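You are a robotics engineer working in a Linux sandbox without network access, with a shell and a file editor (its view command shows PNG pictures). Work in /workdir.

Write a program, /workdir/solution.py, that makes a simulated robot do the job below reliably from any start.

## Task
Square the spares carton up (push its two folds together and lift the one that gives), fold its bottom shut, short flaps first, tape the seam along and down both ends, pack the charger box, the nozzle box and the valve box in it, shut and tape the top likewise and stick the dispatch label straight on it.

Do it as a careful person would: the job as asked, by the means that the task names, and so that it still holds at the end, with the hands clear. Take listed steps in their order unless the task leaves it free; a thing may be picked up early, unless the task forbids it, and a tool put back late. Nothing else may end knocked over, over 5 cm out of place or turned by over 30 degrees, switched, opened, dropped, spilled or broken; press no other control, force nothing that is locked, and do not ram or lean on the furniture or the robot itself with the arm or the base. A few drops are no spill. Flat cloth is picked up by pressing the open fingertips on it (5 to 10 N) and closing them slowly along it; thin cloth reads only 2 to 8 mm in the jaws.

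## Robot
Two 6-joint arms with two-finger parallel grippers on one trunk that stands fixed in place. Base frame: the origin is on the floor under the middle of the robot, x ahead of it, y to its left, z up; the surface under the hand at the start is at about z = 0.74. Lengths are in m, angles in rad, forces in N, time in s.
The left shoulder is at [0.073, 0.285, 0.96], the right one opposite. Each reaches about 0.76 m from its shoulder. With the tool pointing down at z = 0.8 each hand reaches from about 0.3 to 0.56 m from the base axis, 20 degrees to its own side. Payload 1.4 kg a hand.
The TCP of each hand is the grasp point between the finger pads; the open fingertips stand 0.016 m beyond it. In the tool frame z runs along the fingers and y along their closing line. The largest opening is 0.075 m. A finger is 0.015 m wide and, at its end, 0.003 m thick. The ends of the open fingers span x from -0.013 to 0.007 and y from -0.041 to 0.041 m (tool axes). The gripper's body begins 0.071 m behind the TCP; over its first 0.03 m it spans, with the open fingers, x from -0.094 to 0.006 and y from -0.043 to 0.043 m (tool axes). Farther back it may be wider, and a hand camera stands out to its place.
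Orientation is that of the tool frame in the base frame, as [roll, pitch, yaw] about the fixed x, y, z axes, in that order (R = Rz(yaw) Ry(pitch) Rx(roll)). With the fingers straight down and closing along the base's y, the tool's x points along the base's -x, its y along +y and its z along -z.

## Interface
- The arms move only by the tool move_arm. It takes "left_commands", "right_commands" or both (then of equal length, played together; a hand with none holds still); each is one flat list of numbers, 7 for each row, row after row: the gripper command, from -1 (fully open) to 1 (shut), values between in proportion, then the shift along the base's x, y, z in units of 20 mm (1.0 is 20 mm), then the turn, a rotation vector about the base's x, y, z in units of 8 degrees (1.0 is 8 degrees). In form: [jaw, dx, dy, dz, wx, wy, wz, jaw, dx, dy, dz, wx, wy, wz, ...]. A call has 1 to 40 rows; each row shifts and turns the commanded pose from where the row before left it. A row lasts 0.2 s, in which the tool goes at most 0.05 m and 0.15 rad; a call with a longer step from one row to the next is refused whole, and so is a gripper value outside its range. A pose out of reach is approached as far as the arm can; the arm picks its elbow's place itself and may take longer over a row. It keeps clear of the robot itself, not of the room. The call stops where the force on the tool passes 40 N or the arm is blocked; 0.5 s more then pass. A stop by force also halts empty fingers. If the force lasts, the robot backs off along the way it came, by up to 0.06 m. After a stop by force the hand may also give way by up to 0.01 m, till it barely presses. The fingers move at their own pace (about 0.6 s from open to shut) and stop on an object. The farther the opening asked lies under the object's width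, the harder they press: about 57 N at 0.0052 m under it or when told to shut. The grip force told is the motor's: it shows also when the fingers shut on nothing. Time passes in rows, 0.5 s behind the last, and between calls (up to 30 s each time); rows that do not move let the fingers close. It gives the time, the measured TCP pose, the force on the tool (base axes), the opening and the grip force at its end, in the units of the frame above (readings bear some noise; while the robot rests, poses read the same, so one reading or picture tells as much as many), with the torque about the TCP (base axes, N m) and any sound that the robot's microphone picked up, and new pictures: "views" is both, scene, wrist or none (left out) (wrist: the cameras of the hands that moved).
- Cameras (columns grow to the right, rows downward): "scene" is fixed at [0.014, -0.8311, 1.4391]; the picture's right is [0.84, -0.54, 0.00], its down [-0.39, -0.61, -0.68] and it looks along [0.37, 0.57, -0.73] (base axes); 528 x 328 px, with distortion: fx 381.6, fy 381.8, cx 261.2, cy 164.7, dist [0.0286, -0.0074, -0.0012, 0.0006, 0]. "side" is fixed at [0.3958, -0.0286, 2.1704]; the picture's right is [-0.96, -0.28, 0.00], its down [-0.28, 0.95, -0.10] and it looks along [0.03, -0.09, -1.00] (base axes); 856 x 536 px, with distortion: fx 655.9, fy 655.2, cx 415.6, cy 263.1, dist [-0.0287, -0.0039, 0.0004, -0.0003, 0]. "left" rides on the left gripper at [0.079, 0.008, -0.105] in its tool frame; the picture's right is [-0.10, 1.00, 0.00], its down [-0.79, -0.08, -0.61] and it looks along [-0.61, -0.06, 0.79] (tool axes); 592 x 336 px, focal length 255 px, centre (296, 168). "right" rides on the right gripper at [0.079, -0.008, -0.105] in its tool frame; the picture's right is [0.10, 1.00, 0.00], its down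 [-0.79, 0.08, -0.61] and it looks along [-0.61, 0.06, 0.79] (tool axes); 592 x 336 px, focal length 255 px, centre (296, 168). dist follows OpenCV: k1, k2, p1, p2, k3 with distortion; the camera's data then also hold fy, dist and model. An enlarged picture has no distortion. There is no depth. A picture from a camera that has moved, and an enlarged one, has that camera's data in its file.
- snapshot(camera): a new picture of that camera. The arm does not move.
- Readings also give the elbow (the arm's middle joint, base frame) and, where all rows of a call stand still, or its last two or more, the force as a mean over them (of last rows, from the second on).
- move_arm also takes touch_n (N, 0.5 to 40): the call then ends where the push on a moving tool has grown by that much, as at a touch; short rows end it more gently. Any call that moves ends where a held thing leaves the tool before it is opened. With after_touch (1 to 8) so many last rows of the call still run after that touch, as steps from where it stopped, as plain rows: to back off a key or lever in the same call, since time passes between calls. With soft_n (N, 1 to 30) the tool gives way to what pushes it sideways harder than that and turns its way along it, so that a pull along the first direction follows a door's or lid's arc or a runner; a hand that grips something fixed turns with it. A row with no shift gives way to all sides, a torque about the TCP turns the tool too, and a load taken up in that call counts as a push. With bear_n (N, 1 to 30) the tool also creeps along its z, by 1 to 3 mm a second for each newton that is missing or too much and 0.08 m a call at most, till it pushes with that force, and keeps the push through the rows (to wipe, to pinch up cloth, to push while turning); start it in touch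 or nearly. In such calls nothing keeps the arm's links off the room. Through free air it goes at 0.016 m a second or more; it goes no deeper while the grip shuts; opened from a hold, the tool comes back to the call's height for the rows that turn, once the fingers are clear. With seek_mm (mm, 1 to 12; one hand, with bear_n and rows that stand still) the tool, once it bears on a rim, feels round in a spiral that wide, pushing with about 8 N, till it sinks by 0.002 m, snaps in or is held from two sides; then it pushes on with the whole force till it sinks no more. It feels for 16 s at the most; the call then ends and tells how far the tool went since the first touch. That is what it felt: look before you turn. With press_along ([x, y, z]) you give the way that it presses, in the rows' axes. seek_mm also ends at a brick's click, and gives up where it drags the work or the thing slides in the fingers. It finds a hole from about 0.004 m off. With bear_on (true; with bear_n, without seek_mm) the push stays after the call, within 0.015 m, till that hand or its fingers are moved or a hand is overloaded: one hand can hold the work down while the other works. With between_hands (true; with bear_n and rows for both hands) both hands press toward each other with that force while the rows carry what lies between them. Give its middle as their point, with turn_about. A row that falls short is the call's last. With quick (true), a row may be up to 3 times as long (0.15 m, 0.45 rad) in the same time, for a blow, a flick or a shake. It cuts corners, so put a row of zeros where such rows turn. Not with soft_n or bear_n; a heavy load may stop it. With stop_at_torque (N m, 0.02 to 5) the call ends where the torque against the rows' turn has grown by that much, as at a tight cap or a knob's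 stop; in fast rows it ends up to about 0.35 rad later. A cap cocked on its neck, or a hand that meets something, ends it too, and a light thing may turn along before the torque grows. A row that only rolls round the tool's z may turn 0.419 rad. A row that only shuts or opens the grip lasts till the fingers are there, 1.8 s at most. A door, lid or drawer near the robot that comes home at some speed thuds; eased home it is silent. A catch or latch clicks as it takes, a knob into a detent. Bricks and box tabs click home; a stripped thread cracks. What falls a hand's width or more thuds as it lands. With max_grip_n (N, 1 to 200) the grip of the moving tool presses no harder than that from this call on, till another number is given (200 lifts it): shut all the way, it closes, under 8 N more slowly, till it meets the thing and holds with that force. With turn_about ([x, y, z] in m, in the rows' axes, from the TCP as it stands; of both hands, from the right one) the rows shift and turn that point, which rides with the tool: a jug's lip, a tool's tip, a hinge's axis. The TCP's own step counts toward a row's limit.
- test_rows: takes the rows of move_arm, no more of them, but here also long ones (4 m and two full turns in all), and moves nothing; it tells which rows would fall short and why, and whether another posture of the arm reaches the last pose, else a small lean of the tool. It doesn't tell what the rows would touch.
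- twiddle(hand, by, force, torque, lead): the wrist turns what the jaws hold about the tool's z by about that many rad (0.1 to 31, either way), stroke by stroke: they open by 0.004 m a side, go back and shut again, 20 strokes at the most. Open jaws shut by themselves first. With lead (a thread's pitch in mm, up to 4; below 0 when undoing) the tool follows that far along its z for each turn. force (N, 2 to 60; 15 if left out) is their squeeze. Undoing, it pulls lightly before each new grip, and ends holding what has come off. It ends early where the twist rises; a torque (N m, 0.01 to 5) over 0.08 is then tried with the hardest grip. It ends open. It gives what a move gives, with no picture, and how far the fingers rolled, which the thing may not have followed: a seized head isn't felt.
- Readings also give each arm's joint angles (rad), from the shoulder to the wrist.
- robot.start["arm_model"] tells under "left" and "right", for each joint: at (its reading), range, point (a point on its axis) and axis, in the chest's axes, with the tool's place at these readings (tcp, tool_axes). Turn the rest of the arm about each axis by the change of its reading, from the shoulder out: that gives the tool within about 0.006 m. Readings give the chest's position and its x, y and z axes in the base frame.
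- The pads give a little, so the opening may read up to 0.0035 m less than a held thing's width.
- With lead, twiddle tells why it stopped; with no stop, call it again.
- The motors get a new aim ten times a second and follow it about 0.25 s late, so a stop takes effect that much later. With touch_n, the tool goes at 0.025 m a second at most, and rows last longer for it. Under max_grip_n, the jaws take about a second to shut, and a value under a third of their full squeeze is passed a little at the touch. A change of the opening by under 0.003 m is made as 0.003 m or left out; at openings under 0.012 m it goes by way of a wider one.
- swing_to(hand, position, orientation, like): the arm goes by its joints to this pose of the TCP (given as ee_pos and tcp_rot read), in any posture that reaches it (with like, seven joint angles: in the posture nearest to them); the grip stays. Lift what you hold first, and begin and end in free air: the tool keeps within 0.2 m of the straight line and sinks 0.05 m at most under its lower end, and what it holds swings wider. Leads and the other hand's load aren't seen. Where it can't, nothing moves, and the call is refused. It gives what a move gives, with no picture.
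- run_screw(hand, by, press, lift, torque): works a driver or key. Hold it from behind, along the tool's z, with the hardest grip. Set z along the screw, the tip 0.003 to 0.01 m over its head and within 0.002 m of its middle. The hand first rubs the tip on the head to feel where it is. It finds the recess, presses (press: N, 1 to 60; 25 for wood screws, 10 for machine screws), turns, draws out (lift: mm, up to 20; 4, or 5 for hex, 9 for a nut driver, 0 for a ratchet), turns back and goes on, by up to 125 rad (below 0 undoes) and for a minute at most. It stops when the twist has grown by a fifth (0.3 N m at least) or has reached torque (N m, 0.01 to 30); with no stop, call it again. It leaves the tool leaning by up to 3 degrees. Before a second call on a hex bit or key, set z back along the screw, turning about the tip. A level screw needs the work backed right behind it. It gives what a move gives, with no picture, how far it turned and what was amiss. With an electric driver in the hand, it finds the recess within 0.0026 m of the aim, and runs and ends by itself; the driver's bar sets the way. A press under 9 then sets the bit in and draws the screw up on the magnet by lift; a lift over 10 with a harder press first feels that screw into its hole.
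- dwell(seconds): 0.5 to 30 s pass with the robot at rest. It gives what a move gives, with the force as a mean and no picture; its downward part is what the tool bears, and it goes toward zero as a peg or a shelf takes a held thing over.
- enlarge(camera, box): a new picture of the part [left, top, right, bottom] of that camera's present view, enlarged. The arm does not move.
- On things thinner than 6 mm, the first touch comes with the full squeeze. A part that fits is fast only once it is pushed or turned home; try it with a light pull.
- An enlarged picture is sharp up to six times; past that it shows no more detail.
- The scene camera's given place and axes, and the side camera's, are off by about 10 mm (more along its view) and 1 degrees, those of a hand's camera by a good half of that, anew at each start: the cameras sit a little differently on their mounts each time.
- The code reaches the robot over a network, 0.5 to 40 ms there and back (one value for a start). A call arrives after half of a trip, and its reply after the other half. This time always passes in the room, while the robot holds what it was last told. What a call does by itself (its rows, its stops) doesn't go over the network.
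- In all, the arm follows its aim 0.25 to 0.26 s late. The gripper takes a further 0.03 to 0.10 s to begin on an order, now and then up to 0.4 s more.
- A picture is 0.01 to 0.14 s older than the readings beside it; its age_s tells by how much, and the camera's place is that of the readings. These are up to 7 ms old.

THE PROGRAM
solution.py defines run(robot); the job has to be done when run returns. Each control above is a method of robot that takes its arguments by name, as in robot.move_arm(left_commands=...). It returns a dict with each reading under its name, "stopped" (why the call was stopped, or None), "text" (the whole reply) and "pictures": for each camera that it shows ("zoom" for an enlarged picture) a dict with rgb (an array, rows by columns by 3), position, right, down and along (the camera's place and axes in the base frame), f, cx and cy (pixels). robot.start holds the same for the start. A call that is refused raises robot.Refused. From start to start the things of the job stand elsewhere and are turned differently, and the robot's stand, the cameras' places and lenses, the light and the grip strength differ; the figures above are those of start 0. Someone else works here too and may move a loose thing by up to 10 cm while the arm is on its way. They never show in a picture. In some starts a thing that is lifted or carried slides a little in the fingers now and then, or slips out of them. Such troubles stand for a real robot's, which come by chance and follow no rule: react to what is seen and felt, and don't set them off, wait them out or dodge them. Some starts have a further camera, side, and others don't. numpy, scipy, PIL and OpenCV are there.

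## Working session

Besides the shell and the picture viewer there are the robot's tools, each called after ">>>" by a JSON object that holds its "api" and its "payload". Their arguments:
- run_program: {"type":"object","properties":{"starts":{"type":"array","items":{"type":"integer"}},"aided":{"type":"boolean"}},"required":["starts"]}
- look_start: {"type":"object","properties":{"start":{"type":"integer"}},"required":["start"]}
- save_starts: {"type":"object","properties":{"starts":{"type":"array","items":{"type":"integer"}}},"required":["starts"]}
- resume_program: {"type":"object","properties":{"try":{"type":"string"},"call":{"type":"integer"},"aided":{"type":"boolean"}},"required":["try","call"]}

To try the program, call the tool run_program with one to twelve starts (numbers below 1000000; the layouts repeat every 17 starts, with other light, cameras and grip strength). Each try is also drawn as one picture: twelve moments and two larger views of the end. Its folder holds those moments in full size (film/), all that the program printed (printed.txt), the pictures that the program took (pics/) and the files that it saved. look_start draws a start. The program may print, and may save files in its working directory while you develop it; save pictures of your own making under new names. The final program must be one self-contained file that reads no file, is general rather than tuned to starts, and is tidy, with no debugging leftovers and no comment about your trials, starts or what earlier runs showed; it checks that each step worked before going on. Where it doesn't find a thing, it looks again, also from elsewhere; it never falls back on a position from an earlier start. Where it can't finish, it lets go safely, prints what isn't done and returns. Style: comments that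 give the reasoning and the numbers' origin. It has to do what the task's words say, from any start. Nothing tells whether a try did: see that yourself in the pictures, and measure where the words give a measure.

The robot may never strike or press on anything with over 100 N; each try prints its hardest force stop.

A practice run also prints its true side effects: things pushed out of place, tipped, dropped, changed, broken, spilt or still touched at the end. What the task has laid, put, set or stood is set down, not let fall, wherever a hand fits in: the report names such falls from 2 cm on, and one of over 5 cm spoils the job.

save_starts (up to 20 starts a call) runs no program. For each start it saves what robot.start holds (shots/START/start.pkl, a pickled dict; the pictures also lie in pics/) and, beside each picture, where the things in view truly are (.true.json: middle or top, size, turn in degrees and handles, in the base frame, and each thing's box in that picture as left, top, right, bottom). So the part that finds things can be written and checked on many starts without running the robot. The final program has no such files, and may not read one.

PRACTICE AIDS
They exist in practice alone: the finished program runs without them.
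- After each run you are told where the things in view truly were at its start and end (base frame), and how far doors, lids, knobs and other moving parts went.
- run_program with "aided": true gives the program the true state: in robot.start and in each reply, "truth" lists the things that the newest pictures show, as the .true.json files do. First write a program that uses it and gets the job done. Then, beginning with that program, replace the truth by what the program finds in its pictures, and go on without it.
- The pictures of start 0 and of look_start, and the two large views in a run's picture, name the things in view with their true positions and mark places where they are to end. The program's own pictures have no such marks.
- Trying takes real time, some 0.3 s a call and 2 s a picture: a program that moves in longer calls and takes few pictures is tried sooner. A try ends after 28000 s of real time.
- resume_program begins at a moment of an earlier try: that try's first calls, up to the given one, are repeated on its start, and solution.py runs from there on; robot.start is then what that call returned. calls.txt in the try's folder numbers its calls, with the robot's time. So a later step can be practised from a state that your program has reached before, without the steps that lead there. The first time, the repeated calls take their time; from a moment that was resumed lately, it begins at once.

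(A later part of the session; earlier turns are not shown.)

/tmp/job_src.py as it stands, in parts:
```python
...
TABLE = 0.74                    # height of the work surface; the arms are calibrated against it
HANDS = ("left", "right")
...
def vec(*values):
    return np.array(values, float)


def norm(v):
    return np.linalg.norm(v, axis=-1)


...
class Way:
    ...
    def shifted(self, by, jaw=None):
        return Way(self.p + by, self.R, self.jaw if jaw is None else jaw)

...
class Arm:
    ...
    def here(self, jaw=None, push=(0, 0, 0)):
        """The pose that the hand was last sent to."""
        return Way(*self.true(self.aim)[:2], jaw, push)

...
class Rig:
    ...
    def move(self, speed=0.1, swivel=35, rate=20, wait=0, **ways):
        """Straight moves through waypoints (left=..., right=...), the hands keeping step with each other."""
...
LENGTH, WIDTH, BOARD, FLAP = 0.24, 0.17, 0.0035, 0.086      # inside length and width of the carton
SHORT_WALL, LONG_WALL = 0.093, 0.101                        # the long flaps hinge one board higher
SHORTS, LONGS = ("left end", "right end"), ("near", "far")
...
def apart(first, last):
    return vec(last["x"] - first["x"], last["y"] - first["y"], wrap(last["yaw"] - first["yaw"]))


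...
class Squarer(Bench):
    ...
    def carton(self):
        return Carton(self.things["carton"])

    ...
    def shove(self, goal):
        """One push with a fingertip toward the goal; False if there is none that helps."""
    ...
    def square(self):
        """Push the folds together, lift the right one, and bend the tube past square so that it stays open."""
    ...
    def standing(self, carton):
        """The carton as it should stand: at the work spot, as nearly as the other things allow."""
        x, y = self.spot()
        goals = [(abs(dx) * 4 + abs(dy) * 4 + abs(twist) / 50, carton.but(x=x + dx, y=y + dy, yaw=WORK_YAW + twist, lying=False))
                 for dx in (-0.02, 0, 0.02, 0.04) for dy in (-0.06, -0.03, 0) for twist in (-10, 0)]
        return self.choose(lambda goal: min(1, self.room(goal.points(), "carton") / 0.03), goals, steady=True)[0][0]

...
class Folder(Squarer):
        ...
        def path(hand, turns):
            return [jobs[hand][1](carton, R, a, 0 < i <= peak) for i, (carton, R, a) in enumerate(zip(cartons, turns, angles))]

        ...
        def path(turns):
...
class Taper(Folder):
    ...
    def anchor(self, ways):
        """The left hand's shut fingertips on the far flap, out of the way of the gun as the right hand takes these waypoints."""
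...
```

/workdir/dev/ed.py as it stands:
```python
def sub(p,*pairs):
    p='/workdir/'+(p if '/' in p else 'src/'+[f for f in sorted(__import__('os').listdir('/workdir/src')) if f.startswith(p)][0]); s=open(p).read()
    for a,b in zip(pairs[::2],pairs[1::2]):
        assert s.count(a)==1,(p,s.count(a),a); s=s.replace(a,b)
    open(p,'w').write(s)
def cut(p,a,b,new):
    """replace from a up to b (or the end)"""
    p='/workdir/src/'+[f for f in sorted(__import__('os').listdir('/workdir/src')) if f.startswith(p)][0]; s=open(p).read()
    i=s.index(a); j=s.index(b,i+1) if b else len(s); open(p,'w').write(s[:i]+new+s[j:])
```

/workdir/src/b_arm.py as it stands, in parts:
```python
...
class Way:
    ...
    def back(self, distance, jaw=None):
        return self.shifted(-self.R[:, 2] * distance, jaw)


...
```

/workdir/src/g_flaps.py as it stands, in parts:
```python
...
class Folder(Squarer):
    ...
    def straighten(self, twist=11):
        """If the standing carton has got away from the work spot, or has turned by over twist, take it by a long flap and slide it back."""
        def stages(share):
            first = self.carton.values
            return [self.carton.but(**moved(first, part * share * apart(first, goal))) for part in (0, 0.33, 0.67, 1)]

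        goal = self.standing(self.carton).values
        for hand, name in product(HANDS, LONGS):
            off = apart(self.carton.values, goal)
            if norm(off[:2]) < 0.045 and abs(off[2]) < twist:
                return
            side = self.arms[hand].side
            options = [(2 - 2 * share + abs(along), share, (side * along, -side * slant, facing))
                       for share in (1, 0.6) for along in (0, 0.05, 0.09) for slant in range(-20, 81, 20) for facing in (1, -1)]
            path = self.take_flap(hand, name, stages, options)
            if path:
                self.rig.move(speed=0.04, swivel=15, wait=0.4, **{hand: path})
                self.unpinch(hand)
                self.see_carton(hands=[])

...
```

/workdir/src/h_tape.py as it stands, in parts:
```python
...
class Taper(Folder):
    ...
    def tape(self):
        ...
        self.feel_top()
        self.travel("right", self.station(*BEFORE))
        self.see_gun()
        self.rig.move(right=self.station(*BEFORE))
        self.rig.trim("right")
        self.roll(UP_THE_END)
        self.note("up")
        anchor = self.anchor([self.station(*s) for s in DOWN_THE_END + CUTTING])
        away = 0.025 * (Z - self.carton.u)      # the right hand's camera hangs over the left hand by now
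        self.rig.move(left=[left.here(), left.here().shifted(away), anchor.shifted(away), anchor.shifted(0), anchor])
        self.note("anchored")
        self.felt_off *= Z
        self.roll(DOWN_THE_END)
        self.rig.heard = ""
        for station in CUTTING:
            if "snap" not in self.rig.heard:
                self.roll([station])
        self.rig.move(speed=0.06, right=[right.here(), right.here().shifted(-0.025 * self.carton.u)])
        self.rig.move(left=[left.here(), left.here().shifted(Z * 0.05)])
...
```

```bash
cd /workdir; cat src/f_square.py; cat dev/h.py
```

```text
# ---------------------------------------------------------------------------------------------
# Squaring the carton up
# ---------------------------------------------------------------------------------------------

WORK_YAW = -62          # with the seam at this bearing, the right arm can take the gun over both ends


class Squarer(Bench):
    """Pushes the carton about, opens it into a tube and stands that on end."""

    @property
    def carton(self):
        return Carton(self.things["carton"])

    def spot(self):
        """Where both arms work best: 0.4 m out and 0.2 m to the right, if the table's edge and the leaflet allow."""
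        front = leaflet_front(self.things["leaflet"]).corners()[:, 0].min()
        return next((x for x in np.arange(min(0.40, front - 0.17), 0.5, 0.005) if self.on_table(vec(x, -0.2)) > 0.12), 0.5), -0.2

    def see_carton(self, *variants, hands=HANDS):
        """Fit the carton anew from all cameras; these hands go where they see it well, and if need be both do."""
        middle, give = self.carton.centre, 10 * (not self.carton.sealed and self.carton.shear > 10)
        for hands, count in ((hands, 1), (HANDS, 3)):
            views = [view for hand in hands for view in self.look(hand, middle, 0.36, count)]
            views += [self.snap(hand) for hand in HANDS if hand not in hands] + self.zooms(middle, 0.3)
            if self.refit("carton", views, *variants, shear=give) and (count > 1 or self.carton.lying or not any(map(self.hidden.get, LONGS))):
                self.maybe = []
                return
        raise Trouble("the carton is not as it should be")

    def pushes(self, goal):
        """Straight pushes on the lying carton's outline [(start, direction, length)], those first that bring it nearest to goal.

        It slides as a plate whose friction acts 0.14 m from its middle; the fingertip holds within 30 degrees of square."""
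        carton, arm_of_friction = self.carton, 0.14
        flat = carton.shear < 10
        half = vec(LENGTH / 2 + WIDTH / 2 * flat + BOARD, LONG_WALL / 2 + FLAP, 0)
        sides = [(side, np.cross(Z, side)) for side in (X, Y, -X, -Y) if flat or side[0]]
        reach = half * 0.8 if flat else vec(0, LONG_WALL / 2.5, 0)      # on an open tube only the walls between the flaps are firm
        starts, inward, ways = map(np.array, zip(*[(side * half + s * along * reach, -side, -turn(Z, carton.yaw + slant) @ side)
                                                   for side, along in sides for s in np.linspace(-1, 1, 7) for slant in (-25, 0, 25)]))
        rim = np.vstack([side * half + np.linspace(-1, 1, 9)[:, None] * np.cross(Z, side) * half for side in (X, Y, -X, -Y)])
        place, yaw = np.tile(vec(*carton.centre[:2], TABLE + 0.02), (len(ways), 1)), np.full(len(ways), np.radians(carton.yaw))
        allowed = min(0.012, self.room(place[0] + rim @ turn(Z, carton.yaw).T, "carton") - 0.002)
        found, alive = [], np.ones(len(ways), bool)

        def off():
            return np.hypot(norm(place[:, :2] - vec(goal["x"], goal["y"])), 0.2 * np.radians(wrap(np.degrees(yaw) - goal["yaw"])))

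        before = off()
        for step in range(1, 15):
            axes = spin(Z, yaw)
            lever = np.cross(Z, (axes @ starts[..., None])[..., 0])
            force = ways - lever * ((lever * ways).sum(1) / (arm_of_friction ** 2 + norm(lever) ** 2))[:, None]
            place, yaw = place + 0.01 * force, yaw + 0.01 * (lever * force).sum(1) / arm_of_friction ** 2
            alive &= (unit(force) * (axes @ inward[..., None])[..., 0]).sum(1) > cos(30)
            alive &= self.room(place[:, None] + rim @ np.swapaxes(axes, 1, 2), "carton") > allowed
            alive &= self.on_table(place) > min(0.11, self.on_table(carton.centre) - 0.003)
            after = off()
            found += [(after[i], i, 0.01 * step) for i in np.flatnonzero(alive & (after < before - 0.006))]
        height = TABLE + 0.018 * (not flat)     # a push higher up would shear the tube
        best = {i: length for _, i, length in sorted(found, reverse=True)}
        order = dict.fromkeys(i for _, i, _ in sorted(found))
        return [(vec(*carton.centre[:2], height) + turn(Z, carton.yaw) @ starts[i], ways[i], best[i]) for i in order]

    def shove(self, goal):
        """One push with a fingertip toward the goal; False if there is none that helps."""
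        carton = self.carton

        def ways(R):
            first = start - 0.022 * direction
            lift = Z * 0.004 * (self.on_table(first) < 0.01)        # to pass over the table's edge
            before, end = tip_at(first + lift, R, 0), tip_at(start + lift / 2 + (length - 0.004) * direction, R, 0, 1.5 * direction)
            return [before.back(0.05), before.shifted(Z * 0.006), before, end, end.shifted(-0.02 * direction).back(0.04)]

        def score(hand, R):
            # A finger that leans into its way digs into the table, as friction swings it down.
            arm = self.arms[hand]
            give = arm.give(arm.joints(ways(R)[2])[0])[2]
            return min(self.comfort(hand, ways(R)[:3], "carton", touched=carton.blocks()), self.comfort(hand, ways(R)[3:], "carton"),
                       1 if start[2] > TABLE else 1.2 - give @ direction / give[2])

        for start, direction, length in self.pushes(goal)[:40]:
            options = [(abs(tilt) / 150 + abs(off) / 400 + abs(roll) / 400, hand, pointing(bearing(start - arm.mount) + off, tilt, roll))
                       for hand, arm in self.arms.items() for tilt in (-45, -25, 0, 20, 45) for off in (-50, 0, 50) for roll in (-60, 0, 60)]
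            (hand, R), ease = self.choose(score, options)
            if ease > 0.3:
                break
        else:
            return False
        self.park(self.other(hand).name)
        self.travel(hand, ways(R)[0])
        self.maybe = [dict(zip("xy", carton.centre + direction * length * 0.7))]
        self.rig.move(speed=0.08, **{hand: ways(R)[1]})
        self.rig.trim(hand)
        self.rig.move(speed=0.05, **{hand: ways(R)[2:]})
        self.see_carton({}, *self.maybe, hands=[hand])
        return True

    def clear_gun(self):
        """Get the tape gun out of the carton's way; gives whether it was moved."""
        raise NotImplementedError

    def bring(self, yaw, ease, enough):
        """Push the carton to a place near the work spot, till ease(carton) says that the next step has room enough."""
        def score(goal):
            return min(ease(goal), self.room(goal.points(), "carton") / 0.02)

        if ease(self.carton) < enough:
            x, y = self.spot()
            places = [((abs(dx - 0.04) + abs(dy + 0.04)) * 2 + abs(twist) / 100, self.carton.but(x=x + dx, y=y + dy, yaw=yaw + twist))
                      for dx in (0.02, 0.04, 0.06) for dy in (0.04, 0, -0.04, -0.08, -0.12, -0.16) for twist in (-12, 0, 12)]
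            (goal,), best = self.choose(score, places)
            if best < 0.7 and self.clear_gun():
                (goal,), best = self.choose(score, places)
            self.note("bring", goal.centre, goal.yaw, best, truth=False)
            for _ in range(12):
                if not self.shove(goal.values) or ease(self.carton) > enough:
                    break
        if ease(self.carton) < enough - 0.6:
            raise Trouble("the carton could not be pushed to a place with room")

    @staticmethod
    def squeeze(carton, steps, slide, lean, left_ahead, right_ahead):
        """Waypoints of both hands' shut fingertips at the two folds, for steps of (shear, force, share of the slide).

        The left one leans toward its fold and is pressed on the table as a stop. The right one stands upright
        and takes its fold up along the arc. Once the tube is well open, both slide it to the right. Then the right
        finger leans over its fold and bears down on it, so that friction on the table can take the left one's place."""
        u, w = carton.u, carton.w
        fold = vec(*carton.centre[:2], TABLE) - u * ((LENGTH + WIDTH * cos(carton.shear)) / 2 + 0.006)
        upright, left, right = frame(-Z, -w), [], []
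        for shear, force, share in steps:
            shear = max(shear, carton.shear * (share == 0))
            at, wall, anchored, over = fold + u * slide * share, u * cos(shear) + Z * sin(shear), shear < 62, ramp(shear, 100, 30)
            R = turn(w, -lean - (45 - lean) * share) @ turn(u, left_ahead) @ upright
            left.append(tip_at(at - u * (0.005 + 0.008 * (force == 0)) + wall * 0.028 * (not anchored), R, 0, u * force - Z * (2 + 0.6 * force) * (anchored and force > 0)))
            # The fold rides 8 to 20 mm up the finger's outer face, which flares by 15 degrees.
            face = turn(w, -15 - 20 * over) @ np.column_stack([u, Z])
            tip = WIDTH * wall + face @ vec(0.004, -min(0.008 + 0.00012 * shear, 0.02, WIDTH * sin(shear) - 0.003))
            R = turn(w, -20 * over) @ turn(u, right_ahead + 0.2 * min(shear, 90)) @ upright
            right.append(tip_at(at + u * (LENGTH + 0.002 + 0.024 * (force == 0)) + tip, R, 0, -u * force - Z * 5 * over * (force > 0)))
        return left, right

    def plan_squeeze(self, carton):
        """The slide and the hands' leans that suit this place best, and how well they do."""
        steps = [(0, 0, 0), (30, 1, 0), (65, 1, 0), (65, 1, 0.5), (65, 1, 1), (110, 1, 1)]

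        def tube(slide, shear):
            x, y, _ = carton.centre + carton.u * slide
            return carton.but(x=x, y=y).sheared(shear)

        def ways(*plan):
            return [[path[0].shifted(Z * 0.04)] + path for path in self.squeeze(carton, steps, *plan)]

        def fits(hand, *plan, **others):
            # The robot keeps 15 mm between its body and the posture that is commanded, which for a hard push lies far off.
            index = HANDS.index(hand)
            pushing = self.arms[hand].bulk(self.squeeze(carton, [(15, 30, 0)], *plan)[index])
            return min(self.comfort(hand, ways(*plan)[index], "carton", **others), BODY[1].gap(pushing[pushing[..., 3] < 0.04]).min() / 0.015 - 1)

        # The slide makes room for the tube to lean out over its left fold, and brings it to the work spot.
        room = {slide: self.room(tube(slide, 140).points(), "carton") / 0.02 for slide in np.arange(0, 0.15, 0.02)}
        options = [(abs(tube(slide, 85).centre[1] - self.spot()[1]) * 3 + (35 - lean) / 60 + abs(ahead - 10) / 200, slide, lean, ahead)
                   for slide in room for lean in (35, 25, 15) for ahead in (10, 25, 40)]
        left, left_ease = self.choose(lambda s, *o: min(room[s], fits("left", s, *o, 0)), options)
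        right, right_ease = self.choose(lambda a: min(fits("right", *left, a, beside=ways(*left, a)[0]),
                                                      self.comfort("right", self.squeeze(carton, [(142, 1, 1)], *left, a)[1], "carton")),
                                        [(abs(ahead - 10) / 200, ahead) for ahead in (-20, -5, 10, 25, 40)])
        return min(left_ease, right_ease), left + right, tube(left[0], 85)

    def square(self):
        """Push the folds together, lift the right one, and bend the tube past square so that it stays open."""
        def both(carton):
            ease, _, tube = self.plan_squeeze(carton)
            return min(ease, self.plan_rearing(tube)[0] - 0.2) if ease > 0 else ease

        self.bring(-85, both, 0.4)
        carton, rig, left = self.carton, self.rig, self.arms["left"]
        ease, plan, tube = self.plan_squeeze(carton)
        self.note("plan", np.array(plan), ease)

        def go(*steps, share=0, hands=HANDS, **options):
            ways = self.squeeze(carton, [(*step, share) for step in steps], *plan)
            rig.move(**{hand: way for hand, way in zip(HANDS, ways) if hand in hands}, **options)
            self.note(steps[-1], span())

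        def span():
            return norm(left.tip() - self.arms["right"].tip())

        def starts(height):
            return {hand: way.shifted(Z * height) for hand, (way,) in zip(HANDS, self.squeeze(carton, [(0, 0, 0)], *plan))}

        self.park(*HANDS)
        for hand, way in starts(0.04).items():
            self.travel(hand, way)
        self.glance("carton", *HANDS)
        carton = self.carton
        self.maybe = [carton.values, tube.values]
        rig.move(speed=0.06, **starts(0.005))
        rig.trim(*HANDS)
        go((0, 2), (0, 5), speed=0.03)
        if left.miss()[2] > 0.006:
            raise Trouble("the left fingertip did not get down to the table")
        if carton.shear < 12:
            go((15, 12), speed=0.03, wait=0.4)
            flat = span()
            # The creases give at 15 to 20 N. The soft wrists bear that only briefly, so it comes as a short push.
            for force in (26, 29, 32):
                go((15, 15), (15, force), (15, force), (18, 15), (24, 14), (30, 12), rate=60, wait=0.4)
                if span() < flat - 0.006:
                    break
                go((15, 12), speed=0.04)
            # With the fold up by 30 degrees, the fingertips are about 12 mm nearer to each other.
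            if not 0.006 < flat - span() < 0.03:
                raise Trouble("the fold did not give")
        go((45, 8), (58, 5), (65, 4), speed=0.05)
        go((65, 4), (78, 3.5), (90, 3), (100, 2.5), (110, 2), share=1, speed=0.06)
        rig.move(left=[left.here().back(0.05), left.here().back(0.1).shifted(Z * 0.02 - carton.u * 0.03)])
        self.note("left off")
        self.park("left")
        # A crease keeps about 0.6 of the farthest bend.
        go((120, 1), (130, 0.7), (142, 0.5), share=1, hands=["right"], speed=0.05, wait=2)
        go((125, 0.1), (110, 0.1), (95, 0.1), (80, 0), share=1, hands=["right"], speed=0.07)
        rig.move(right=self.arms["right"].here().shifted(Z * 0.04 + carton.u * 0.03))
        self.things["carton"] = tube.values
        self.see_carton({}, tube.sheared(58).values, tube.sheared(30).values)
        if self.carton.shear < 70:
            raise Trouble("the tube did not stay open")

    @staticmethod
    def rearing(carton, goal, along, slant, lead):
        """The left hand's waypoints for taking the tube by its upper flap and rolling it onto its far end at goal:
        two that bring the open fingers round the flap, and those from the grip to the set-down.

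        The fingers lie slanted on the flap, so that the roll is mostly one of the wrist. To keep the hand above the
        robot's plate, the flap is first bent up by lead degrees. Past 45 degrees the tube's foot would dig into the table
        if it were dragged, so the tube is carried clear, sagging on the crease, then set down and tipped upright."""
        tool = frame(vec(sin(slant), 0, -cos(slant)), -vec(cos(slant), 0, sin(slant)))
        foot = -vec(0, WIDTH / 2 + BOARD, carton.foot)
        first, last = (c.centre + c.axes @ foot for c in (carton, goal))
        sag = 9 + lead / 4

        def way(angle, lift, bend, jaw=0):
            share = min(angle / 75, 1)
< truncated 35 characters >flap("far", -bend)
            grip = (hinge + out * (FLAP - 0.019) + carton.u * along - first) @ carton.axes
            level = turn(Z, carton.yaw + share * wrap(goal.yaw - carton.yaw))
            return Way(first + share * (last - first) + Z * lift + level @ turn(X, 90 - angle) @ grip, level @ turn(X, 90 - angle - bend) @ tool, jaw)

        around = Way(way(0, 0, 0).p, way(0, 0, lead).R, 0.05)
        return [around.shifted(0.04 * turn(carton.u, -lead / 2) @ -carton.w), around, way(0, 0, lead, 0.03)] \
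            + [way(angle, 0.035 * min(angle / 45, 1), np.interp(angle, (0, 50), (lead, sag))) for angle in range(15, 76, 10)] \
            + [way(75, 0, sag), way(83, 0, sag / 2), way(90, 0, 0)]

    def standing(self, carton):
        """The carton as it should stand: at the work spot, as nearly as the other things allow."""
        x, y = self.spot()
        goals = [(abs(dx) * 4 + abs(dy) * 4 + abs(twist) / 50, carton.but(x=x + dx, y=y + dy, yaw=WORK_YAW + twist, lying=False))
                 for dx in (-0.02, 0, 0.02, 0.04) for dy in (-0.06, -0.03, 0) for twist in (-10, 0)]
        return self.choose(lambda goal: min(1, self.room(goal.points(), "carton") / 0.03), goals, steady=True)[0][0]

    def plan_rearing(self, carton):
        """The place to stand the tube at and the grip that suit it best, and how well they do."""
        goal = self.standing(carton)
        grips = [(abs(along + 0.04) * 3 + abs(slant - 58) / 100 + lead / 100, along, slant, lead)
                 for along in (-0.01, -0.04, -0.07) for slant in (45, 58, 70, 80) for lead in (12, 25, 38)]
        grip, ease = self.choose(lambda *grip: self.comfort("left", self.rearing(carton, goal, *grip), "carton"), grips)
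        return ease, goal, grip

    def stand_up(self):
        """Stand the open tube on its far end."""
        self.bring(-80, lambda carton: self.plan_rearing(carton)[0], 0.05)
        rig, left = self.rig, self.arms["left"]
        _, goal, grip = self.plan_rearing(self.carton)
        self.note("plan", np.array(grip), _, goal.centre)
        self.park("right")
        self.travel("left", self.rearing(self.carton, goal, *grip)[0])
        self.glance("carton", "left")
        ways = self.rearing(self.carton, goal, *grip)
        self.maybe = [self.carton.values, goal.values, dict(self.carton.values, x=goal.values["x"], y=goal.values["y"], yaw=goal.yaw)]
        rig.move(speed=0.06, left=ways[0])
        rig.trim("left")
        rig.move(speed=0.06, left=ways[1:3])
        rig.grip("left", 0)
        if not left.holds():
            raise Trouble("the flap was missed")
        rig.move(speed=0.08, swivel=23, left=ways[3:-3])
        self.note("up", left.width)
        rig.move(speed=0.05, left=ways[-3:])
        self.things["carton"] = goal.values
        rig.grip("left", 0.045)
        rig.move(speed=0.08, left=left.here().back(0.06).shifted(Z * 0.02))
        self.see_carton()
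"""dev harness: builds src/*.py into the module job, logs, pickles"""
import os
os.environ.setdefault('OPENBLAS_NUM_THREADS','1'); os.environ.setdefault('OMP_NUM_THREADS','1')
import sys,glob,pickle,time,types,json,traceback,hashlib
SRC=''.join(open(f).read() for f in sorted(glob.glob('/workdir/src/*.py')))
INRUN='/runs/' in os.getcwd()
path=os.path.abspath('job_src.txt') if INRUN else '/tmp/job_src.py'
open(path,'w').write(SRC)
job=types.ModuleType('job'); sys.modules['job']=job; exec(compile(SRC,path,'exec'),job.__dict__)
from job import *
cv2.setNumThreads(1)
np.set_printoptions(precision=3,suppress=True,linewidth=220,legacy='1.25')
Top=[c for c in job.__dict__.values() if isinstance(c,type) and issubclass(c,Bench)][-1]
def things(r): return {t['name'].replace('spares carton','c'):t for t in r.get('truth') or []}
VERBOSE=[0]; DEV=[]
class Dev:
    """wraps the robot: counts calls, keeps the truth, logs"""
    def __init__(s,robot,n=0):
        s.robot=robot; s.start=robot.start; s.Refused=robot.Refused; s.n=n; s.T=things(robot.start); s.fresh=set(s.T); s.t=robot.start.get('time_s',0); s.f=open('log.txt','w') if INRUN else sys.stdout; s.last=robot.start; DEV.append(s)
    def log(s,*a): print(f'[{s.n} {s.t:.0f}s]',*a,file=s.f); s.f.flush()
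    def __getattr__(s,name):
        def call(**k):
            r=getattr(s.robot,name)(**k); s.n+=1; s.t=r.get('time_s',s.t); s.last=r
            if name in('snapshot','enlarge'): t=things(r); s.T.update(t); s.fresh=set(t)
            x=[l[:90] for l in r['text'].split('\n') if l.lower().startswith(('heard','sound'))]+[l[:5]+l[l.find('(row'):][:110] for l in r['text'].split('\n') if 'out of reach' in l]
            if VERBOSE[0] and name=='move_arm': s.log([l for l in r['text'].split('\n') if not l.startswith(('left_','right_','time_s','chest'))])
            if x: s.log('  ',x)
            return r
        return call
def dump(b,name=None):
    r=b.rig.robot; b.rig.robot=None
    for v in b.first.values(): v.maps={}
    try: pickle.dump((b.__dict__,r.n,r.T),open(name or f'state_{r.n}.pkl','wb'))
    finally: b.rig.robot=r
def old(b):
    c=b.things['carton']; [b.__dict__.setdefault(k,v) for k,v in dict(first_box=.03,fallen=set(),hidden={},whim=0.,stuck=0,rubbed=False,label=None,packed=[],taped=0,maybe=[],gun_home=None,gun_left=None,taken=None).items()]; b.taken=b.taken if b.taken and len(b.taken)==4 else None
    if 'table_edges' not in b.__dict__: b.table_edges=np.array([[-1.,0,b.table_edge],[0,1,-.4]])
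    if 'gains' not in b.__dict__:
        b.gains={k:np.ones(3) for k in b.errors}
        for v in b.first.values(): v.gains=b.gains
    if 'rests' in c: r=c.pop('rests'); c.update(lying=r=='lying',sealed=r=='base')
def restore(robot,name):
    D,n,T=pickle.load(open(name if name[0]=='/' else '/workdir/runs/'+name,'rb')); b=Top.__new__(Top); b.__dict__.update(D)
    [a.__dict__.setdefault('unsure',False) for a in b.arms.values()]
    old(b); d=Dev(robot,n); d.T=dict(T,**d.T); b.rig.robot=d; b.rig.read(robot.start); return b,d
def begin(robot):
    """a bench after its survey, from the cache if this start was surveyed before"""
    d=Dev(robot); b=Top(d); f='/workdir/dev/cache/'+hashlib.md5(np.round(robot.start['pictures']['scene']['position'],4).tobytes()).hexdigest()[:8]+'.pkl'
    if os.path.exists(f):
        b.things,e,b.table_edges,T=pickle.load(open(f,'rb')); b.unseen=[]; old(b); d.T=dict(T,**d.T)
        for k in e: b.errors[k][:]=e[k]
    else:
        b.survey(); pickle.dump((b.things,b.errors,b.table_edges,d.T),open(f,'wb')); d.log(compare(b,d.T),b.spot())
    return b,d
def felt(self):
    """The force that the tool exerts, from how far the joints stay behind their command."""
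    torque = (self.solve(*self.command)[0] - self.q - self.sag(self.q)) * STIFFNESS
    doubt = LAG * STIFFNESS * vec(1, 2, 2, 1, 1, 1)
    return np.linalg.lstsq(self.levers(self.q, self.point) / doubt[:, None], torque / doubt, rcond=None)[0]
Arm.felt=felt
JLOG=[]
_call=Rig.call
def call(r,control,**k):
    o=_call(r,control,**k)
    if control=='move_arm' and INRUN:
        for a in r.arms.values():
            if a.name+'_commands' in k: JLOG.append((r.robot.n,a.name,a.solve(*a.command)[0],a.q,a.aim,a.drift.copy(),a.bias.copy(),a.push,a.weight,sys._getframe(2).f_code.co_name))
        if len(JLOG)%20<2: pickle.dump(JLOG,open('joints.pkl','wb'))
    return o
Rig.call=call
def cstr(T,fresh=None):
    g=lambda n:(T['c '+n]['now'] if 'c '+n in T and (fresh is None or 'c '+n in fresh) else None)
    f=lambda v:'-' if v is None else '%.0f'%v if abs(v)>9 or abs(v)<1 else '%.1f'%v
    t=T.get('c') if fresh is None or 'c' in fresh else None
    sh=[v for v in(g('left wall'),g('right wall')) if v is not None]
    o='sh '+f(sh[0] if sh else None)
    for e in('bottom','top'): o+=' %s '%e[0]+','.join(f(g(f'{k} {e} flap')) for k in('left','right','front','back'))
    if t: o+=' wall(%.3f,%.3f,%.3f) yaw %.0f tilt %.0f'%(*t['centre'],t['yaw'],t['tilt'])
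    return o
def note(b,*a,truth=True):
    d=b.rig.robot; o=''
    if a[0]=='DONE' and INRUN: dump(b)
    if truth and INRUN and d.start.get('truth') is not None:
        d.snapshot(camera='side' if 'side' in b.first else 'scene'); o=cstr(d.T,d.fresh)
    d.log(*[round(x,3) if isinstance(x,float) else x for x in a],'|',o,'|',*['%s miss%s felt%s'%(h[0],np.round(r.miss()*1e3).astype(int),np.round(r.felt()).astype(int)) for h,r in b.arms.items() if r.push.any()])
Bench.note=note
def vstr(f): return ' '.join('%s %s'%(k,('%.3f' if k in'xy' else '%.0f')%v) for k,v in f.items() if isinstance(v,(int,float)) and v)+' (%.2f %d)'%(getattr(f,'support',0),getattr(f,'count',0))
_refit=Bench.refit
def refit(b,name,views,*a,**k):
    old=b.things[name]; ok=_refit(b,name,views,*a,**k); f=b.things[name]; d=b.rig.robot; who=sys._getframe(1).f_code.co_name
    if who=='glance' and (name!=sys._getframe(1).f_locals['target']) and np.hypot(f['x']-old['x'],f['y']-old['y'])<.008: return ok
    d.log(who,name,vstr(f) if ok else 'NOT FOUND','|',cstr(d.T,d.fresh) if name=='carton' else compare(b,d.T,name))
    if INRUN:
        for v in views: v.maps={}
        pickle.dump((name,old,f,views,d.T),open(f'fit_{d.n}{name[0]}.pkl','wb'))
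    return ok
Bench.refit=refit
def compare(b,T,only=None):
    o=[]
    for n,tn,dy,per in(('gun','red tape gun',0,360),('feeder','dispatch label',90,360),('leaflet','carton leaflet',90,360),('charger box',0,0,180),('nozzle box',0,0,180),('valve box',0,90,180)):
        t=T.get(tn or n); v=b.things.get(n)
        if only and n!=only: continue
        if t and v: o.append('%s %d,%d,%.0f(%.2f %d)'%(n[:3],(v['x']-t['centre'][0])*1e3,(v['y']-t['centre'][1])*1e3,wrap(v['yaw']-t['yaw']-dy,per),getattr(v,'support',0),getattr(v,'count',0)))
        elif not v: o.append(n[:3]+' MISSING')
    return ' '.join(o)
def steps(b,d,*names):
    """run steps, saving the state after each"""
    try:
        for n in names:
            getattr(b,n)() if isinstance(n,str) else n(); dump(b); d.log('DONE',n if isinstance(n,str) else '')
    finally: d.log('cpu %.0f'%time.process_time())
def why(b,hand,ways,*without,touched=(),beside=None):
    a=b.arms[hand]; o=[]
    for i,w in enumerate(ways):
        q,sp=a.joints(w); m=np.minimum(q-RANGE[:,0],RANGE[:,1]-q)-vec(0,0,0,0,.25,0); S=a.spheres(q,ways[0].jaw)
        body=np.delete(S,15+np.flatnonzero(hand_spheres(0)[:,2]>TIP-.04),axis=0)
        g={n:min(k.gap(S).min() for k in obstacle(n,v)) for n,v in b.things.items() if n not in without}
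        g.update(table=(body[:,2]-body[:,3]).min()-TABLE,self=sphere_gap(S[15:],S[:9]),body=min(k.gap(S[3:]).min() for k in BODY))
        if len(touched): g['touched']=min(k.gap(body).min() for k in touched)
        if beside: ot=b.arms[HANDS[hand=='left']]; bw=beside[min(i,len(beside)-1)]; g['arm']=sphere_gap(S,ot.spheres(ot.joints(bw)[0],beside[0].jaw))
        n=min(g,key=g.get); o.append('J%d %.2f%s %s %d'%(m.argmin()+1,m.min(),' reach %.3f'%sp if sp<.03 else '',n[:5],g[n]*1e3))
    return ' | '.join(o)

_init=Trouble.__init__
def tinit(s,*a):
    _init(s,*a)
    if DEV: DEV[-1].log('trouble:',str(a[0])[:150],[f'{f.name}:{f.lineno}' for f in traceback.extract_stack()[:-1] if 'job_src' in f.filename][-4:])
Trouble.__init__=tinit

SPLIT=[0]
_move=Rig.move
def move(r,speed=.1,swivel=35,rate=20,wait=0,**ways):
    n=max(len(w) if isinstance(w,list) else 1 for w in ways.values())
    if not SPLIT[0] or n==1: return _move(r,speed,swivel,rate,wait,**ways)
    ways={k:w if isinstance(w,list) else [w] for k,w in ways.items()}
    for i in range(n):
        _move(r,speed,swivel,rate,wait*(i==n-1),**{k:w[min(i,len(w)-1)] for k,w in ways.items()}); SPLIT[0].note('  .',i)
Rig.move=move

def note_gun(b,f,views,hand):
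    d=b.rig.robot; p,R,_=b.arms[hand].true(); o,a=held(f); n=min([n for n in ('red tape gun',*BOXES) if n in d.T],key=lambda n:norm(d.T[n]['centre']-p),default=None); t=d.T.get(n)
    d.log('held slid',np.round(f['slid']*1e3),'turned',np.round(np.degrees(f['turned'])),'(%.2f %d)'%(f.support,f.count),'| vs truth',np.round((p+R@o-t['centre'])*1e3) if t and n in d.fresh else '-')
    if INRUN:
        for v in views: v.maps={}
        pickle.dump((f,views,d.T),open(f'gun_{d.n}.pkl','wb'))
Bench.note_gun=note_gun
def note_crash(b,e):
    if not isinstance(e,Trouble): b.rig.robot.log('CRASH',traceback.format_exc()[-700:])
Bench.note_crash=note_crash
_att=Job.attempt
def attempt(b,step,*a):
    t=b.taped; ok=_att(b,step,*a)
    if ok and step.__name__ not in('check_hold','get_clear','put_back','take_stock'): b.note('DONE',step.__name__,*a,t,truth=False)
    return ok
Job.attempt=attempt
def peek(b,tag):
    d=b.rig.robot
    if INRUN:
        v=b.first['side' if 'side' in b.first else 'scene']; b.zooms(b.carton.top+Z*.02,.13); t=d.T.get('dispatch label') or {}
        d.log(tag,t.get('centre'),t.get('yaw'),t.get('tilt'),t.get('foot_top_z'),cstr(d.T,d.fresh)[-42:],*[np.round(a.miss()*1e3) for a in b.arms.values()])
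Bench.peek=peek
_post=Arm.posture; BENT=[0]
def posture(a,way):
    q=_post(a,way); t=np.degrees(norm(rotvec(a.true(q)[1]@way.R.T)))
    if t>BENT[0]+2.5 and DEV:
        BENT[0]=t; DEV[-1].log('bent',a.name,round(t),'J%d'%(np.argmin(np.minimum(q-RANGE[:,0],RANGE[:,1]-q)-vec(0,0,0,0,.1,0))+1),[f.name for f in traceback.extract_stack()[:-1] if 'job_src' in f.filename][-3:-1])
    if t<.5 and a.name==getattr(Arm,'last',None): BENT[0]=0
    if t>=.5: Arm.last=a.name
    return q
Arm.posture=posture
def whole(robot,state=None,limit=4):
    """the whole job, with logs; gives up after so many recoveries"""
    if state: b,d=restore(robot,state+'.pkl')
    else: d=Dev(robot); b=Top(d)
    count=[0]; ts=Job.take_stock; sv=Bench.survey
    def take_stock(s):
        count[0]+=1
        if count[0]>limit: raise KeyboardInterrupt
        ts(s); d.log('RECOVERED'); dump(s)
    def survey(s): sv(s); d.log(compare(s,d.T),np.round(s.spot(),3),np.round(list(s.gains.values()),2)[:,::2].ravel())
    Job.take_stock=take_stock; Bench.survey=survey
    try:
        b.work(b.next_step); left=b.finish(); d.log('END',left,compare(b,d.T,'gun'))
    except KeyboardInterrupt: d.log('GAVE UP')
    except Exception: d.log('CRASH',traceback.format_exc()[-900:])
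    d.log('cpu %.0f'%time.process_time())
PEEK=[0]
def note_peek(b,tag):
    if INRUN and PEEK[0]:
        a=b.arms['left']; b.snap('left'); b.zooms(a.tip(),.06); b.rig.robot.log(tag,np.round(a.miss()*1e3),a.width)
Bench.note_peek=note_peek
def note_find(b,name,views,fits):
    if len({f.get('rest') for f in fits})<2: return
    d=b.rig.robot; best={}
    for f in sorted(fits,key=Fit.merit): best[f['rest']]=f
    t=d.T.get('red tape gun' if name=='gun' else name) or {}
    d.log('find',name,*['r%d %.3f,%.3f,%.0f (%.2f %d);'%(r,f['x'],f['y'],wrap(f['yaw']),f.support,f.count) for r,f in sorted(best.items())],'| truth',t.get('centre'),t.get('yaw'),t.get('tilt'))
    if INRUN:
        for v in views: v.maps={}
        pickle.dump((name,fits,views,d.T),open(f'find_{d.n}{name[0]}.pkl','wb'))
Bench.note_find=note_find
Bench.note_why=lambda b,*a,**k: b.rig.robot.log('   ',why(b,*a,**k))
```

```bash
cd /workdir; cat dev/ed.py; cat dev/R; python - <<'E'
import sys; sys.path.insert(0,'dev')
from ed import *
sub('h_tape','''        away = 0.025 * (Z - self.carton.u)      # the right hand's camera hangs over the left hand by now
        self.rig.move(left=[left.here(), left.here().shifted(away), anchor.shifted(away), anchor.shifted(0), anchor])
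''','''        # The right hand's camera hangs over the left hand by now, so that one first draws back from under it.
        self.rig.move(left=[left.here(), left.here().shifted(0.025 * (Z - self.carton.u)), anchor.shifted(Z * 0.03), anchor.shifted(0), anchor])
''')
E
grep -h "anchor" runs/093_*/log.txt | cut -c1-220; ls runs/093_start29/state* runs/093_start31/state*; grep -h DONE runs/093_start29/log.txt runs/093_start31/log.txt | cut -c1-60
```

```text
def sub(p,*pairs):
    p='/workdir/'+(p if '/' in p else 'src/'+[f for f in sorted(__import__('os').listdir('/workdir/src')) if f.startswith(p)][0]); s=open(p).read()
    for a,b in zip(pairs[::2],pairs[1::2]):
        assert s.count(a)==1,(p,s.count(a),a); s=s.replace(a,b)
    open(p,'w').write(s)
def cut(p,a,b,new):
    """replace from a up to b (or the end)"""
    p='/workdir/src/'+[f for f in sorted(__import__('os').listdir('/workdir/src')) if f.startswith(p)][0]; s=open(p).read()
    i=s.index(a); j=s.index(b,i+1) if b else len(s); open(p,'w').write(s[:i]+new+s[j:])
#!/bin/bash
# R STATE 'python body' : writes a dev solution.py that restores STATE (or begins, with -)
if [ "$1" = - ]; then init='b,d=begin(robot)'; else init="b,d=restore(robot,'$1.pkl')"; fi
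cat > /workdir/solution.py <<F
import sys; sys.path.insert(0,'/workdir/dev')
from h import *
def run(robot):
    try: $init
    except Trouble: return
    def body():
$(echo "$2" | sed 's/^/        /')
    try: body()
    except Trouble: d.log('FAILED'); dump(b)
    except Exception: d.log(traceback.format_exc()[-900:])
F
[518 678s] anchor (-0.098, 0.072) -33.0 0.861 |  | l miss[ 1  5 -5] felt[-1  0 -9] r miss[  4 -11   0] felt[ 1  2 -9]
[520 689s] anchored | sh 88 b 96,91,90,90 t -0,-,-,0 wall(0.343,-0.219,0.876) yaw -62 tilt 90 | l miss[ 3  3 -2] felt[ 0 -1 -8] r miss[  3 -12   0] felt[ 1  2 -8]
[1026 1350s] anchor (-0.098, 0.072) -33.0 1.0 |  | l miss[ 0  0 -6] felt[-1  1 -8] r miss[  5 -12   0] felt[ 0  1 -7]
[1028 1356s] anchored | sh 89 b 92,-,90,90 t 96,90,90,90 wall(0.497,-0.177,0.792) yaw -61 tilt 90 | l miss[ 0  6 -2] felt[ 0 -2 -8] r miss[  5 -11   0] felt[-1  1 -6]
[564 806s] anchor (-0.098, 0.072) -33.0 1.0 |  | l miss[-5  9 -8] felt[ 0  0 -9] r miss[ 1  0 -1] felt[ 1  0 -9]
[566 813s] anchored | sh 88 b 99,92,90,90 t 0,-,-,1.7 wall(0.280,-0.242,0.876) yaw -63 tilt 90 | l miss[ 1  5 -4] felt[ 0 -1 -7] r miss[ 0  0 -1] felt[ 1  0 -9]
[552 778s] anchor (-0.095, 0.062) -33.0 0.577 |  | l miss[ -7  10 -12] felt[ 0 -1 -8] r miss[ 3 -8  0] felt[ 0  1 -8]
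[554 790s] anchored | sh 88 b 95,90,90,90 t -0,-,2.0,1 wall(0.317,-0.202,0.876) yaw -66 tilt 90 | l miss[ 1  3 -8] felt[ 0  0 -6] r miss[ 2 -8  0] felt[ 0  1 -7]
[1035 1414s] anchor (-0.098, 0.072) -33.0 1.0 |  | l miss[ -3   5 -11] felt[ 0  1 -8] r miss[ 0 -8  0] felt[  3   2 -10]
[1037 1421s] anchored | sh 89 b 91,-,90,90 t 90,90,90,90 wall(0.471,-0.171,0.792) yaw -61 tilt 90 | l miss[ 1  6 -8] felt[ 0 -1 -7] r miss[-1 -7  0] felt[ 2  2 -9]
[528 694s] anchor (-0.095, 0.062) -33.0 0.587 |  | l miss[-5  5 -5] felt[  0   0 -10] r miss[  0 -12   0] felt[  4   3 -11]
[530 706s] anchored | sh 88 b 100,91,90,90 t -0,-,1.1,1.8 wall(0.294,-0.209,0.876) yaw -65 tilt 90 | l miss[ 1  1 -2] felt[ 0  0 -8] r miss[ -1 -12   0] felt[  4   3 -10]
[975 1283s] anchor (-0.098, 0.072) -33.0 1.0 |  | l miss[-5  4 -5] felt[  0   0 -10] r miss[  4 -11   0] felt[ 2  2 -9]
[977 1289s] anchored | sh 89 b 96,-,90,90 t 95,90,90,90 wall(0.457,-0.177,0.792) yaw -63 tilt 90 | l miss[ 0  3 -2] felt[-1  0 -8] r miss[  2 -11   0] felt[ 2  2 -9]
[470 622s] anchor (-0.098, 0.072) -33.0 0.244 |  | l miss[ -2   8 -10] felt[-1  0 -8] r miss[ 1 -5  0] felt[ 0  1 -8]
[472 633s] anchored | sh 88 b 92,93,90,90 t 1.0,-,2.7,-0 wall(0.344,-0.219,0.876) yaw -66 tilt 90 | l miss[ 4  5 -7] felt[-1 -1 -7] r miss[ 0 -5  0] felt[ 0  1 -8]
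[499 679s] anchor (-0.095, 0.062) -33.0 0.411 |  | l miss[-2  8 -2] felt[  0  -1 -11] r miss[  1 -10   0] felt[ 1  1 -8]
[618 836s] anchor (-0.095, 0.062) -33.0 0.44 |  | l miss[-6  9 -4] felt[  1  -1 -10] r miss[ 2 -7  0] felt[ 0  1 -7]
[620 847s] anchored | sh 88 b 90,91,90,90 t 1.1,-,1,1.8 wall(0.330,-0.240,0.876) yaw -67 tilt 90 | l miss[ 1  5 -2] felt[ 0 -2 -8] r miss[ 1 -6  0] felt[ 0  1 -7]
runs/093_start29/state_1085.pkl
runs/093_start29/state_1106.pkl
runs/093_start29/state_1129.pkl
runs/093_start29/state_1157.pkl
runs/093_start29/state_1178.pkl
runs/093_start29/state_1183.pkl
runs/093_start29/state_138.pkl
runs/093_start29/state_159.pkl
runs/093_start29/state_468.pkl
runs/093_start29/state_606.pkl
runs/093_start29/state_628.pkl
runs/093_start29/state_649.pkl
runs/093_start29/state_68.pkl
runs/093_start29/state_684.pkl
runs/093_start29/state_749.pkl
runs/093_start29/state_784.pkl
runs/093_start29/state_969.pkl
runs/093_start31/state_1029.pkl
runs/093_start31/state_1049.pkl
runs/093_start31/state_1071.pkl
runs/093_start31/state_1103.pkl
runs/093_start31/state_1109.pkl
runs/093_start31/state_111.pkl
runs/093_start31/state_132.pkl
runs/093_start31/state_447.pkl
runs/093_start31/state_582.pkl
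runs/093_start31/state_604.pkl
runs/093_start31/state_625.pkl
runs/093_start31/state_660.pkl
runs/093_start31/state_68.pkl
runs/093_start31/state_695.pkl
runs/093_start31/state_730.pkl
runs/093_start31/state_912.pkl
[68 134s] DONE survey 0 |  |
[138 288s] DONE square 0 |  |
[159 330s] DONE stand_up 0 |  |
[468 670s] DONE shut 0 |  |
[606 862s] DONE seal 0 |  |
[628 902s] DONE lay_down 1 |  |
[649 942s] DONE stand_up 1 |  |
[684 996s] DONE pack_box charger box 1 |  |
[749 1095s] DONE pack_box nozzle box 1 |  |
[784 1149s] DONE pack_box valve box 1 |  |
[969 1333s] DONE shut 1 |  |
[1085 1490s] DONE seal 1 |  |
[1106 1529s] DONE take_label 2 |  |
[1129 1581s] DONE stick_label 2 |  |
[1157 1622s] DONE tidy_gun 2 |  |
[1178 1647s] DONE tidy_gun 2 |  |
[1183 1651s] DONE tidy_gun 2 |  |
[68 134s] DONE survey 0 |  |
[111 223s] DONE square 0 |  |
[132 263s] DONE stand_up 0 |  |
[447 595s] DONE shut 0 |  |
[582 777s] DONE seal 0 |  |
[604 815s] DONE lay_down 1 |  |
[625 855s] DONE stand_up 1 |  |
[660 912s] DONE pack_box charger box 1 |  |
[695 967s] DONE pack_box nozzle box 1 |  |
[730 1020s] DONE pack_box valve box 1 |  |
[912 1206s] DONE shut 1 |  |
[1029 1358s] DONE seal 1 |  |
[1049 1396s] DONE take_label 2 |  |
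[1071 1444s] DONE stick_label 2 |  |
[1103 1485s] DONE tidy_gun 2 |  |
[1109 1488s] DONE tidy_gun 2 |  |
```

```bash
cd /workdir; python - <<'E'
import sys; sys.path.insert(0,'dev')
from ed import *
sub('f_square','''        """Straight pushes on the lying carton's outline [(start, direction, length)], those first that bring it nearest to goal.

        It slides as a plate whose friction acts 0.14 m from its middle; the fingertip holds within 30 degrees of square."""
        carton, arm_of_friction = self.carton, 0.14
        flat = carton.shear < 10
        half = vec(LENGTH / 2 + WIDTH / 2 * flat + BOARD, LONG_WALL / 2 + FLAP, 0)
        sides = [(side, np.cross(Z, side)) for side in (X, Y, -X, -Y) if flat or side[0]]
        reach = half * 0.8 if flat else vec(0, LONG_WALL / 2.5, 0)      # on an open tube only the walls between the flaps are firm
''','''        """Straight pushes on the carton's outline [(start, direction, length)], those first that bring it nearest to goal.

        It slides as a plate whose friction acts 0.7 of the way to its corners; the fingertip holds within 30 degrees of square."""
        carton = self.carton
        flat = carton.shear < 10
        firm = flat or not carton.lying     # on a lying tube only the end walls are firm, between the flaps
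        half = vec(LENGTH / 2 + WIDTH / 2 * flat + BOARD, LONG_WALL / 2 + FLAP if carton.lying else WIDTH / 2 + BOARD, 0)
        sides = [(side, np.cross(Z, side)) for side in (X, Y, -X, -Y) if firm or side[0]]
        reach, arm_of_friction = half * 0.8 if firm else vec(0, LONG_WALL / 2.5, 0), min(0.7 * norm(half), 0.14)
''','''        height = TABLE + 0.018 * (not flat)     # a push higher up would shear the tube
''','''        height = TABLE + 0.018 * (not flat) if carton.lying else carton.top[2] - 0.04     # a push higher up would shear a lying tube
''')
sub('g_flaps','''        """If the standing carton has got away from the work spot, or has turned by over twist, take it by a long flap and slide it back."""
''','''        """If the standing carton has got away from the work spot, or has turned by over twist, take it by a long flap and slide it back.
        Where a strip of tape already holds the flaps too low for that, it is pushed."""
''','''        for hand, name in product(HANDS, LONGS):
            off = apart(self.carton.values, goal)
            if norm(off[:2]) < 0.045 and abs(off[2]) < twist:
                return
            side''','''        for hand, name in product(HANDS, LONGS):
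            off = apart(self.carton.values, goal)
            if norm(off[:2]) < 0.045 and abs(off[2]) < twist:
                return
            if self.carton.values[name] > 70:
                self.shove(goal) and self.shove(goal)
                continue
            side''')
E
grep -h "see_carton carton" runs/093_*/log.txt | grep -E "near (4|5|6|7)[0-9]" | sed -E 's/.*(near [0-9]+ far [0-9]+).*/\1/' | sort | uniq -c | sort -k3 -n | tail -20; sed -n 1,446p src/b_arm.py | grep -n "def \|^class " 
```

```text
      1 near 50 far 52
      3 near 50 far 53
      1 near 52 far 52
      2 near 52 far 53
      1 near 53 far 52
      1 near 53 far 53
23:def hand_spheres(opening):
37:class Way:
40:    def __init__(self, p, R, jaw=None, push=(0, 0, 0)):
43:    def shifted(self, by, jaw=None):
46:    def back(self, distance, jaw=None):
50:def tip_at(point, R, jaw=None, push=(0, 0, 0)):
54:def pointing(toward, tilt, roll=0):
59:def new_grasp(at, tool):
64:def held(grasp):
70:def holding(grasp, origin, axes, jaw=0, push=(0, 0, 0)):
77:class Arm:
80:    def __init__(self, name):
92:    def let_go(self):
96:    def holds(self):
99:    def chain(self, q):
116:    def solve(self, p, R):
133:    def true(self, q=None, error=None):
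140:    def joints(self, way):
146:    def posture(self, way):
148:        def solved(turned):
164:    def ease(self, q, spare=1.0):
170:    def here(self, jaw=None, push=(0, 0, 0)):
174:    def spheres(self, q=None, opening=None, laden=True):
183:    def bulk(self, ways):
190:    def levers(self, q, point):
195:    def give(self, q):
200:    def bearable(self, push):
204:    def sag(self, q):
211:    def command_for(self, q, push):
218:    def tip(self, q=None):
223:    def miss(self):
227:def sphere_gap(a, b):
234:class Rig:
237:    def __init__(self, robot):
245:    def read(self, reply):
252:    def restart(self, stopped):
259:    def call(self, control, **arguments):
268:    def play(self, tracks, **options):
294:    def fell_short(self, pushes):
304:    def settle(self, name):
314:    def move(self, speed=0.1, swivel=35, rate=20, wait=0, **ways):
336:    def grip(self, name, opening, force=200):
342:    def trim(self, *names):
353:    def clearance(self, name, q, blocks, opening=None, touched=None):
367:    def way_out(self, name, q, blocks, opening):
381:    def route(self, name, ends, blocks, opening):
386:        def free(a, b):
423:    def travel(self, name, goal, blocks, jaw=None, pace=1.0):
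```

```bash
cd /workdir; python - <<'E'
import sys; sys.path.insert(0,'dev')
from ed import *
cut('g_flaps','''        goal = self.standing(self.carton).values
        for hand, name in product(HANDS, LONGS):''','''            side = self.arms[hand].side
            options = [(2 - 2''','''        def astray():
            off = apart(self.carton.values, goal)
            return norm(off[:2]) > 0.045 or abs(off[2]) > twist

        goal = self.standing(self.carton).values
        if max(self.carton.values[name] for name in LONGS) > 70:
            for _ in range(10):
                if not (astray() and self.shove(goal)):
                    break
            return
        for hand, name in product(HANDS, LONGS):
            if not astray():
                return
''')
E
sed -n '/def straighten/,/def bend/p' src/g_flaps.py
dev/R 093_start29/state_606 'c=b.carton
far=c.but(x=c.values["x"]+.13,y=c.values["y"]-.06,yaw=c.yaw+30).values
for i in range(5):
    if not b.shove(far): break
d.log("DISPLACED")
b.straighten(7)
d.log("BACK",b.standing(b.carton).values)'
```

```text
    def straighten(self, twist=11):
        """If the standing carton has got away from the work spot, or has turned by over twist, take it by a long flap and slide it back.
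        Where a strip of tape already holds the flaps too low for that, it is pushed."""
        def stages(share):
            first = self.carton.values
            return [self.carton.but(**moved(first, part * share * apart(first, goal))) for part in (0, 0.33, 0.67, 1)]

        def astray():
            off = apart(self.carton.values, goal)
            return norm(off[:2]) > 0.045 or abs(off[2]) > twist

        goal = self.standing(self.carton).values
        if max(self.carton.values[name] for name in LONGS) > 70:
            for _ in range(10):
                if not (astray() and self.shove(goal)):
                    break
            return
        for hand, name in product(HANDS, LONGS):
            if not astray():
                return
            side = self.arms[hand].side
            options = [(2 - 2 * share + abs(along), share, (side * along, -side * slant, facing))
                       for share in (1, 0.6) for along in (0, 0.05, 0.09) for slant in range(-20, 81, 20) for facing in (1, -1)]
            path = self.take_flap(hand, name, stages, options)
            if path:
                self.rig.move(speed=0.04, swivel=15, wait=0.4, **{hand: path})
                self.unpinch(hand)
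                self.see_carton(hands=[])

    def bend(self, name, depths):
```

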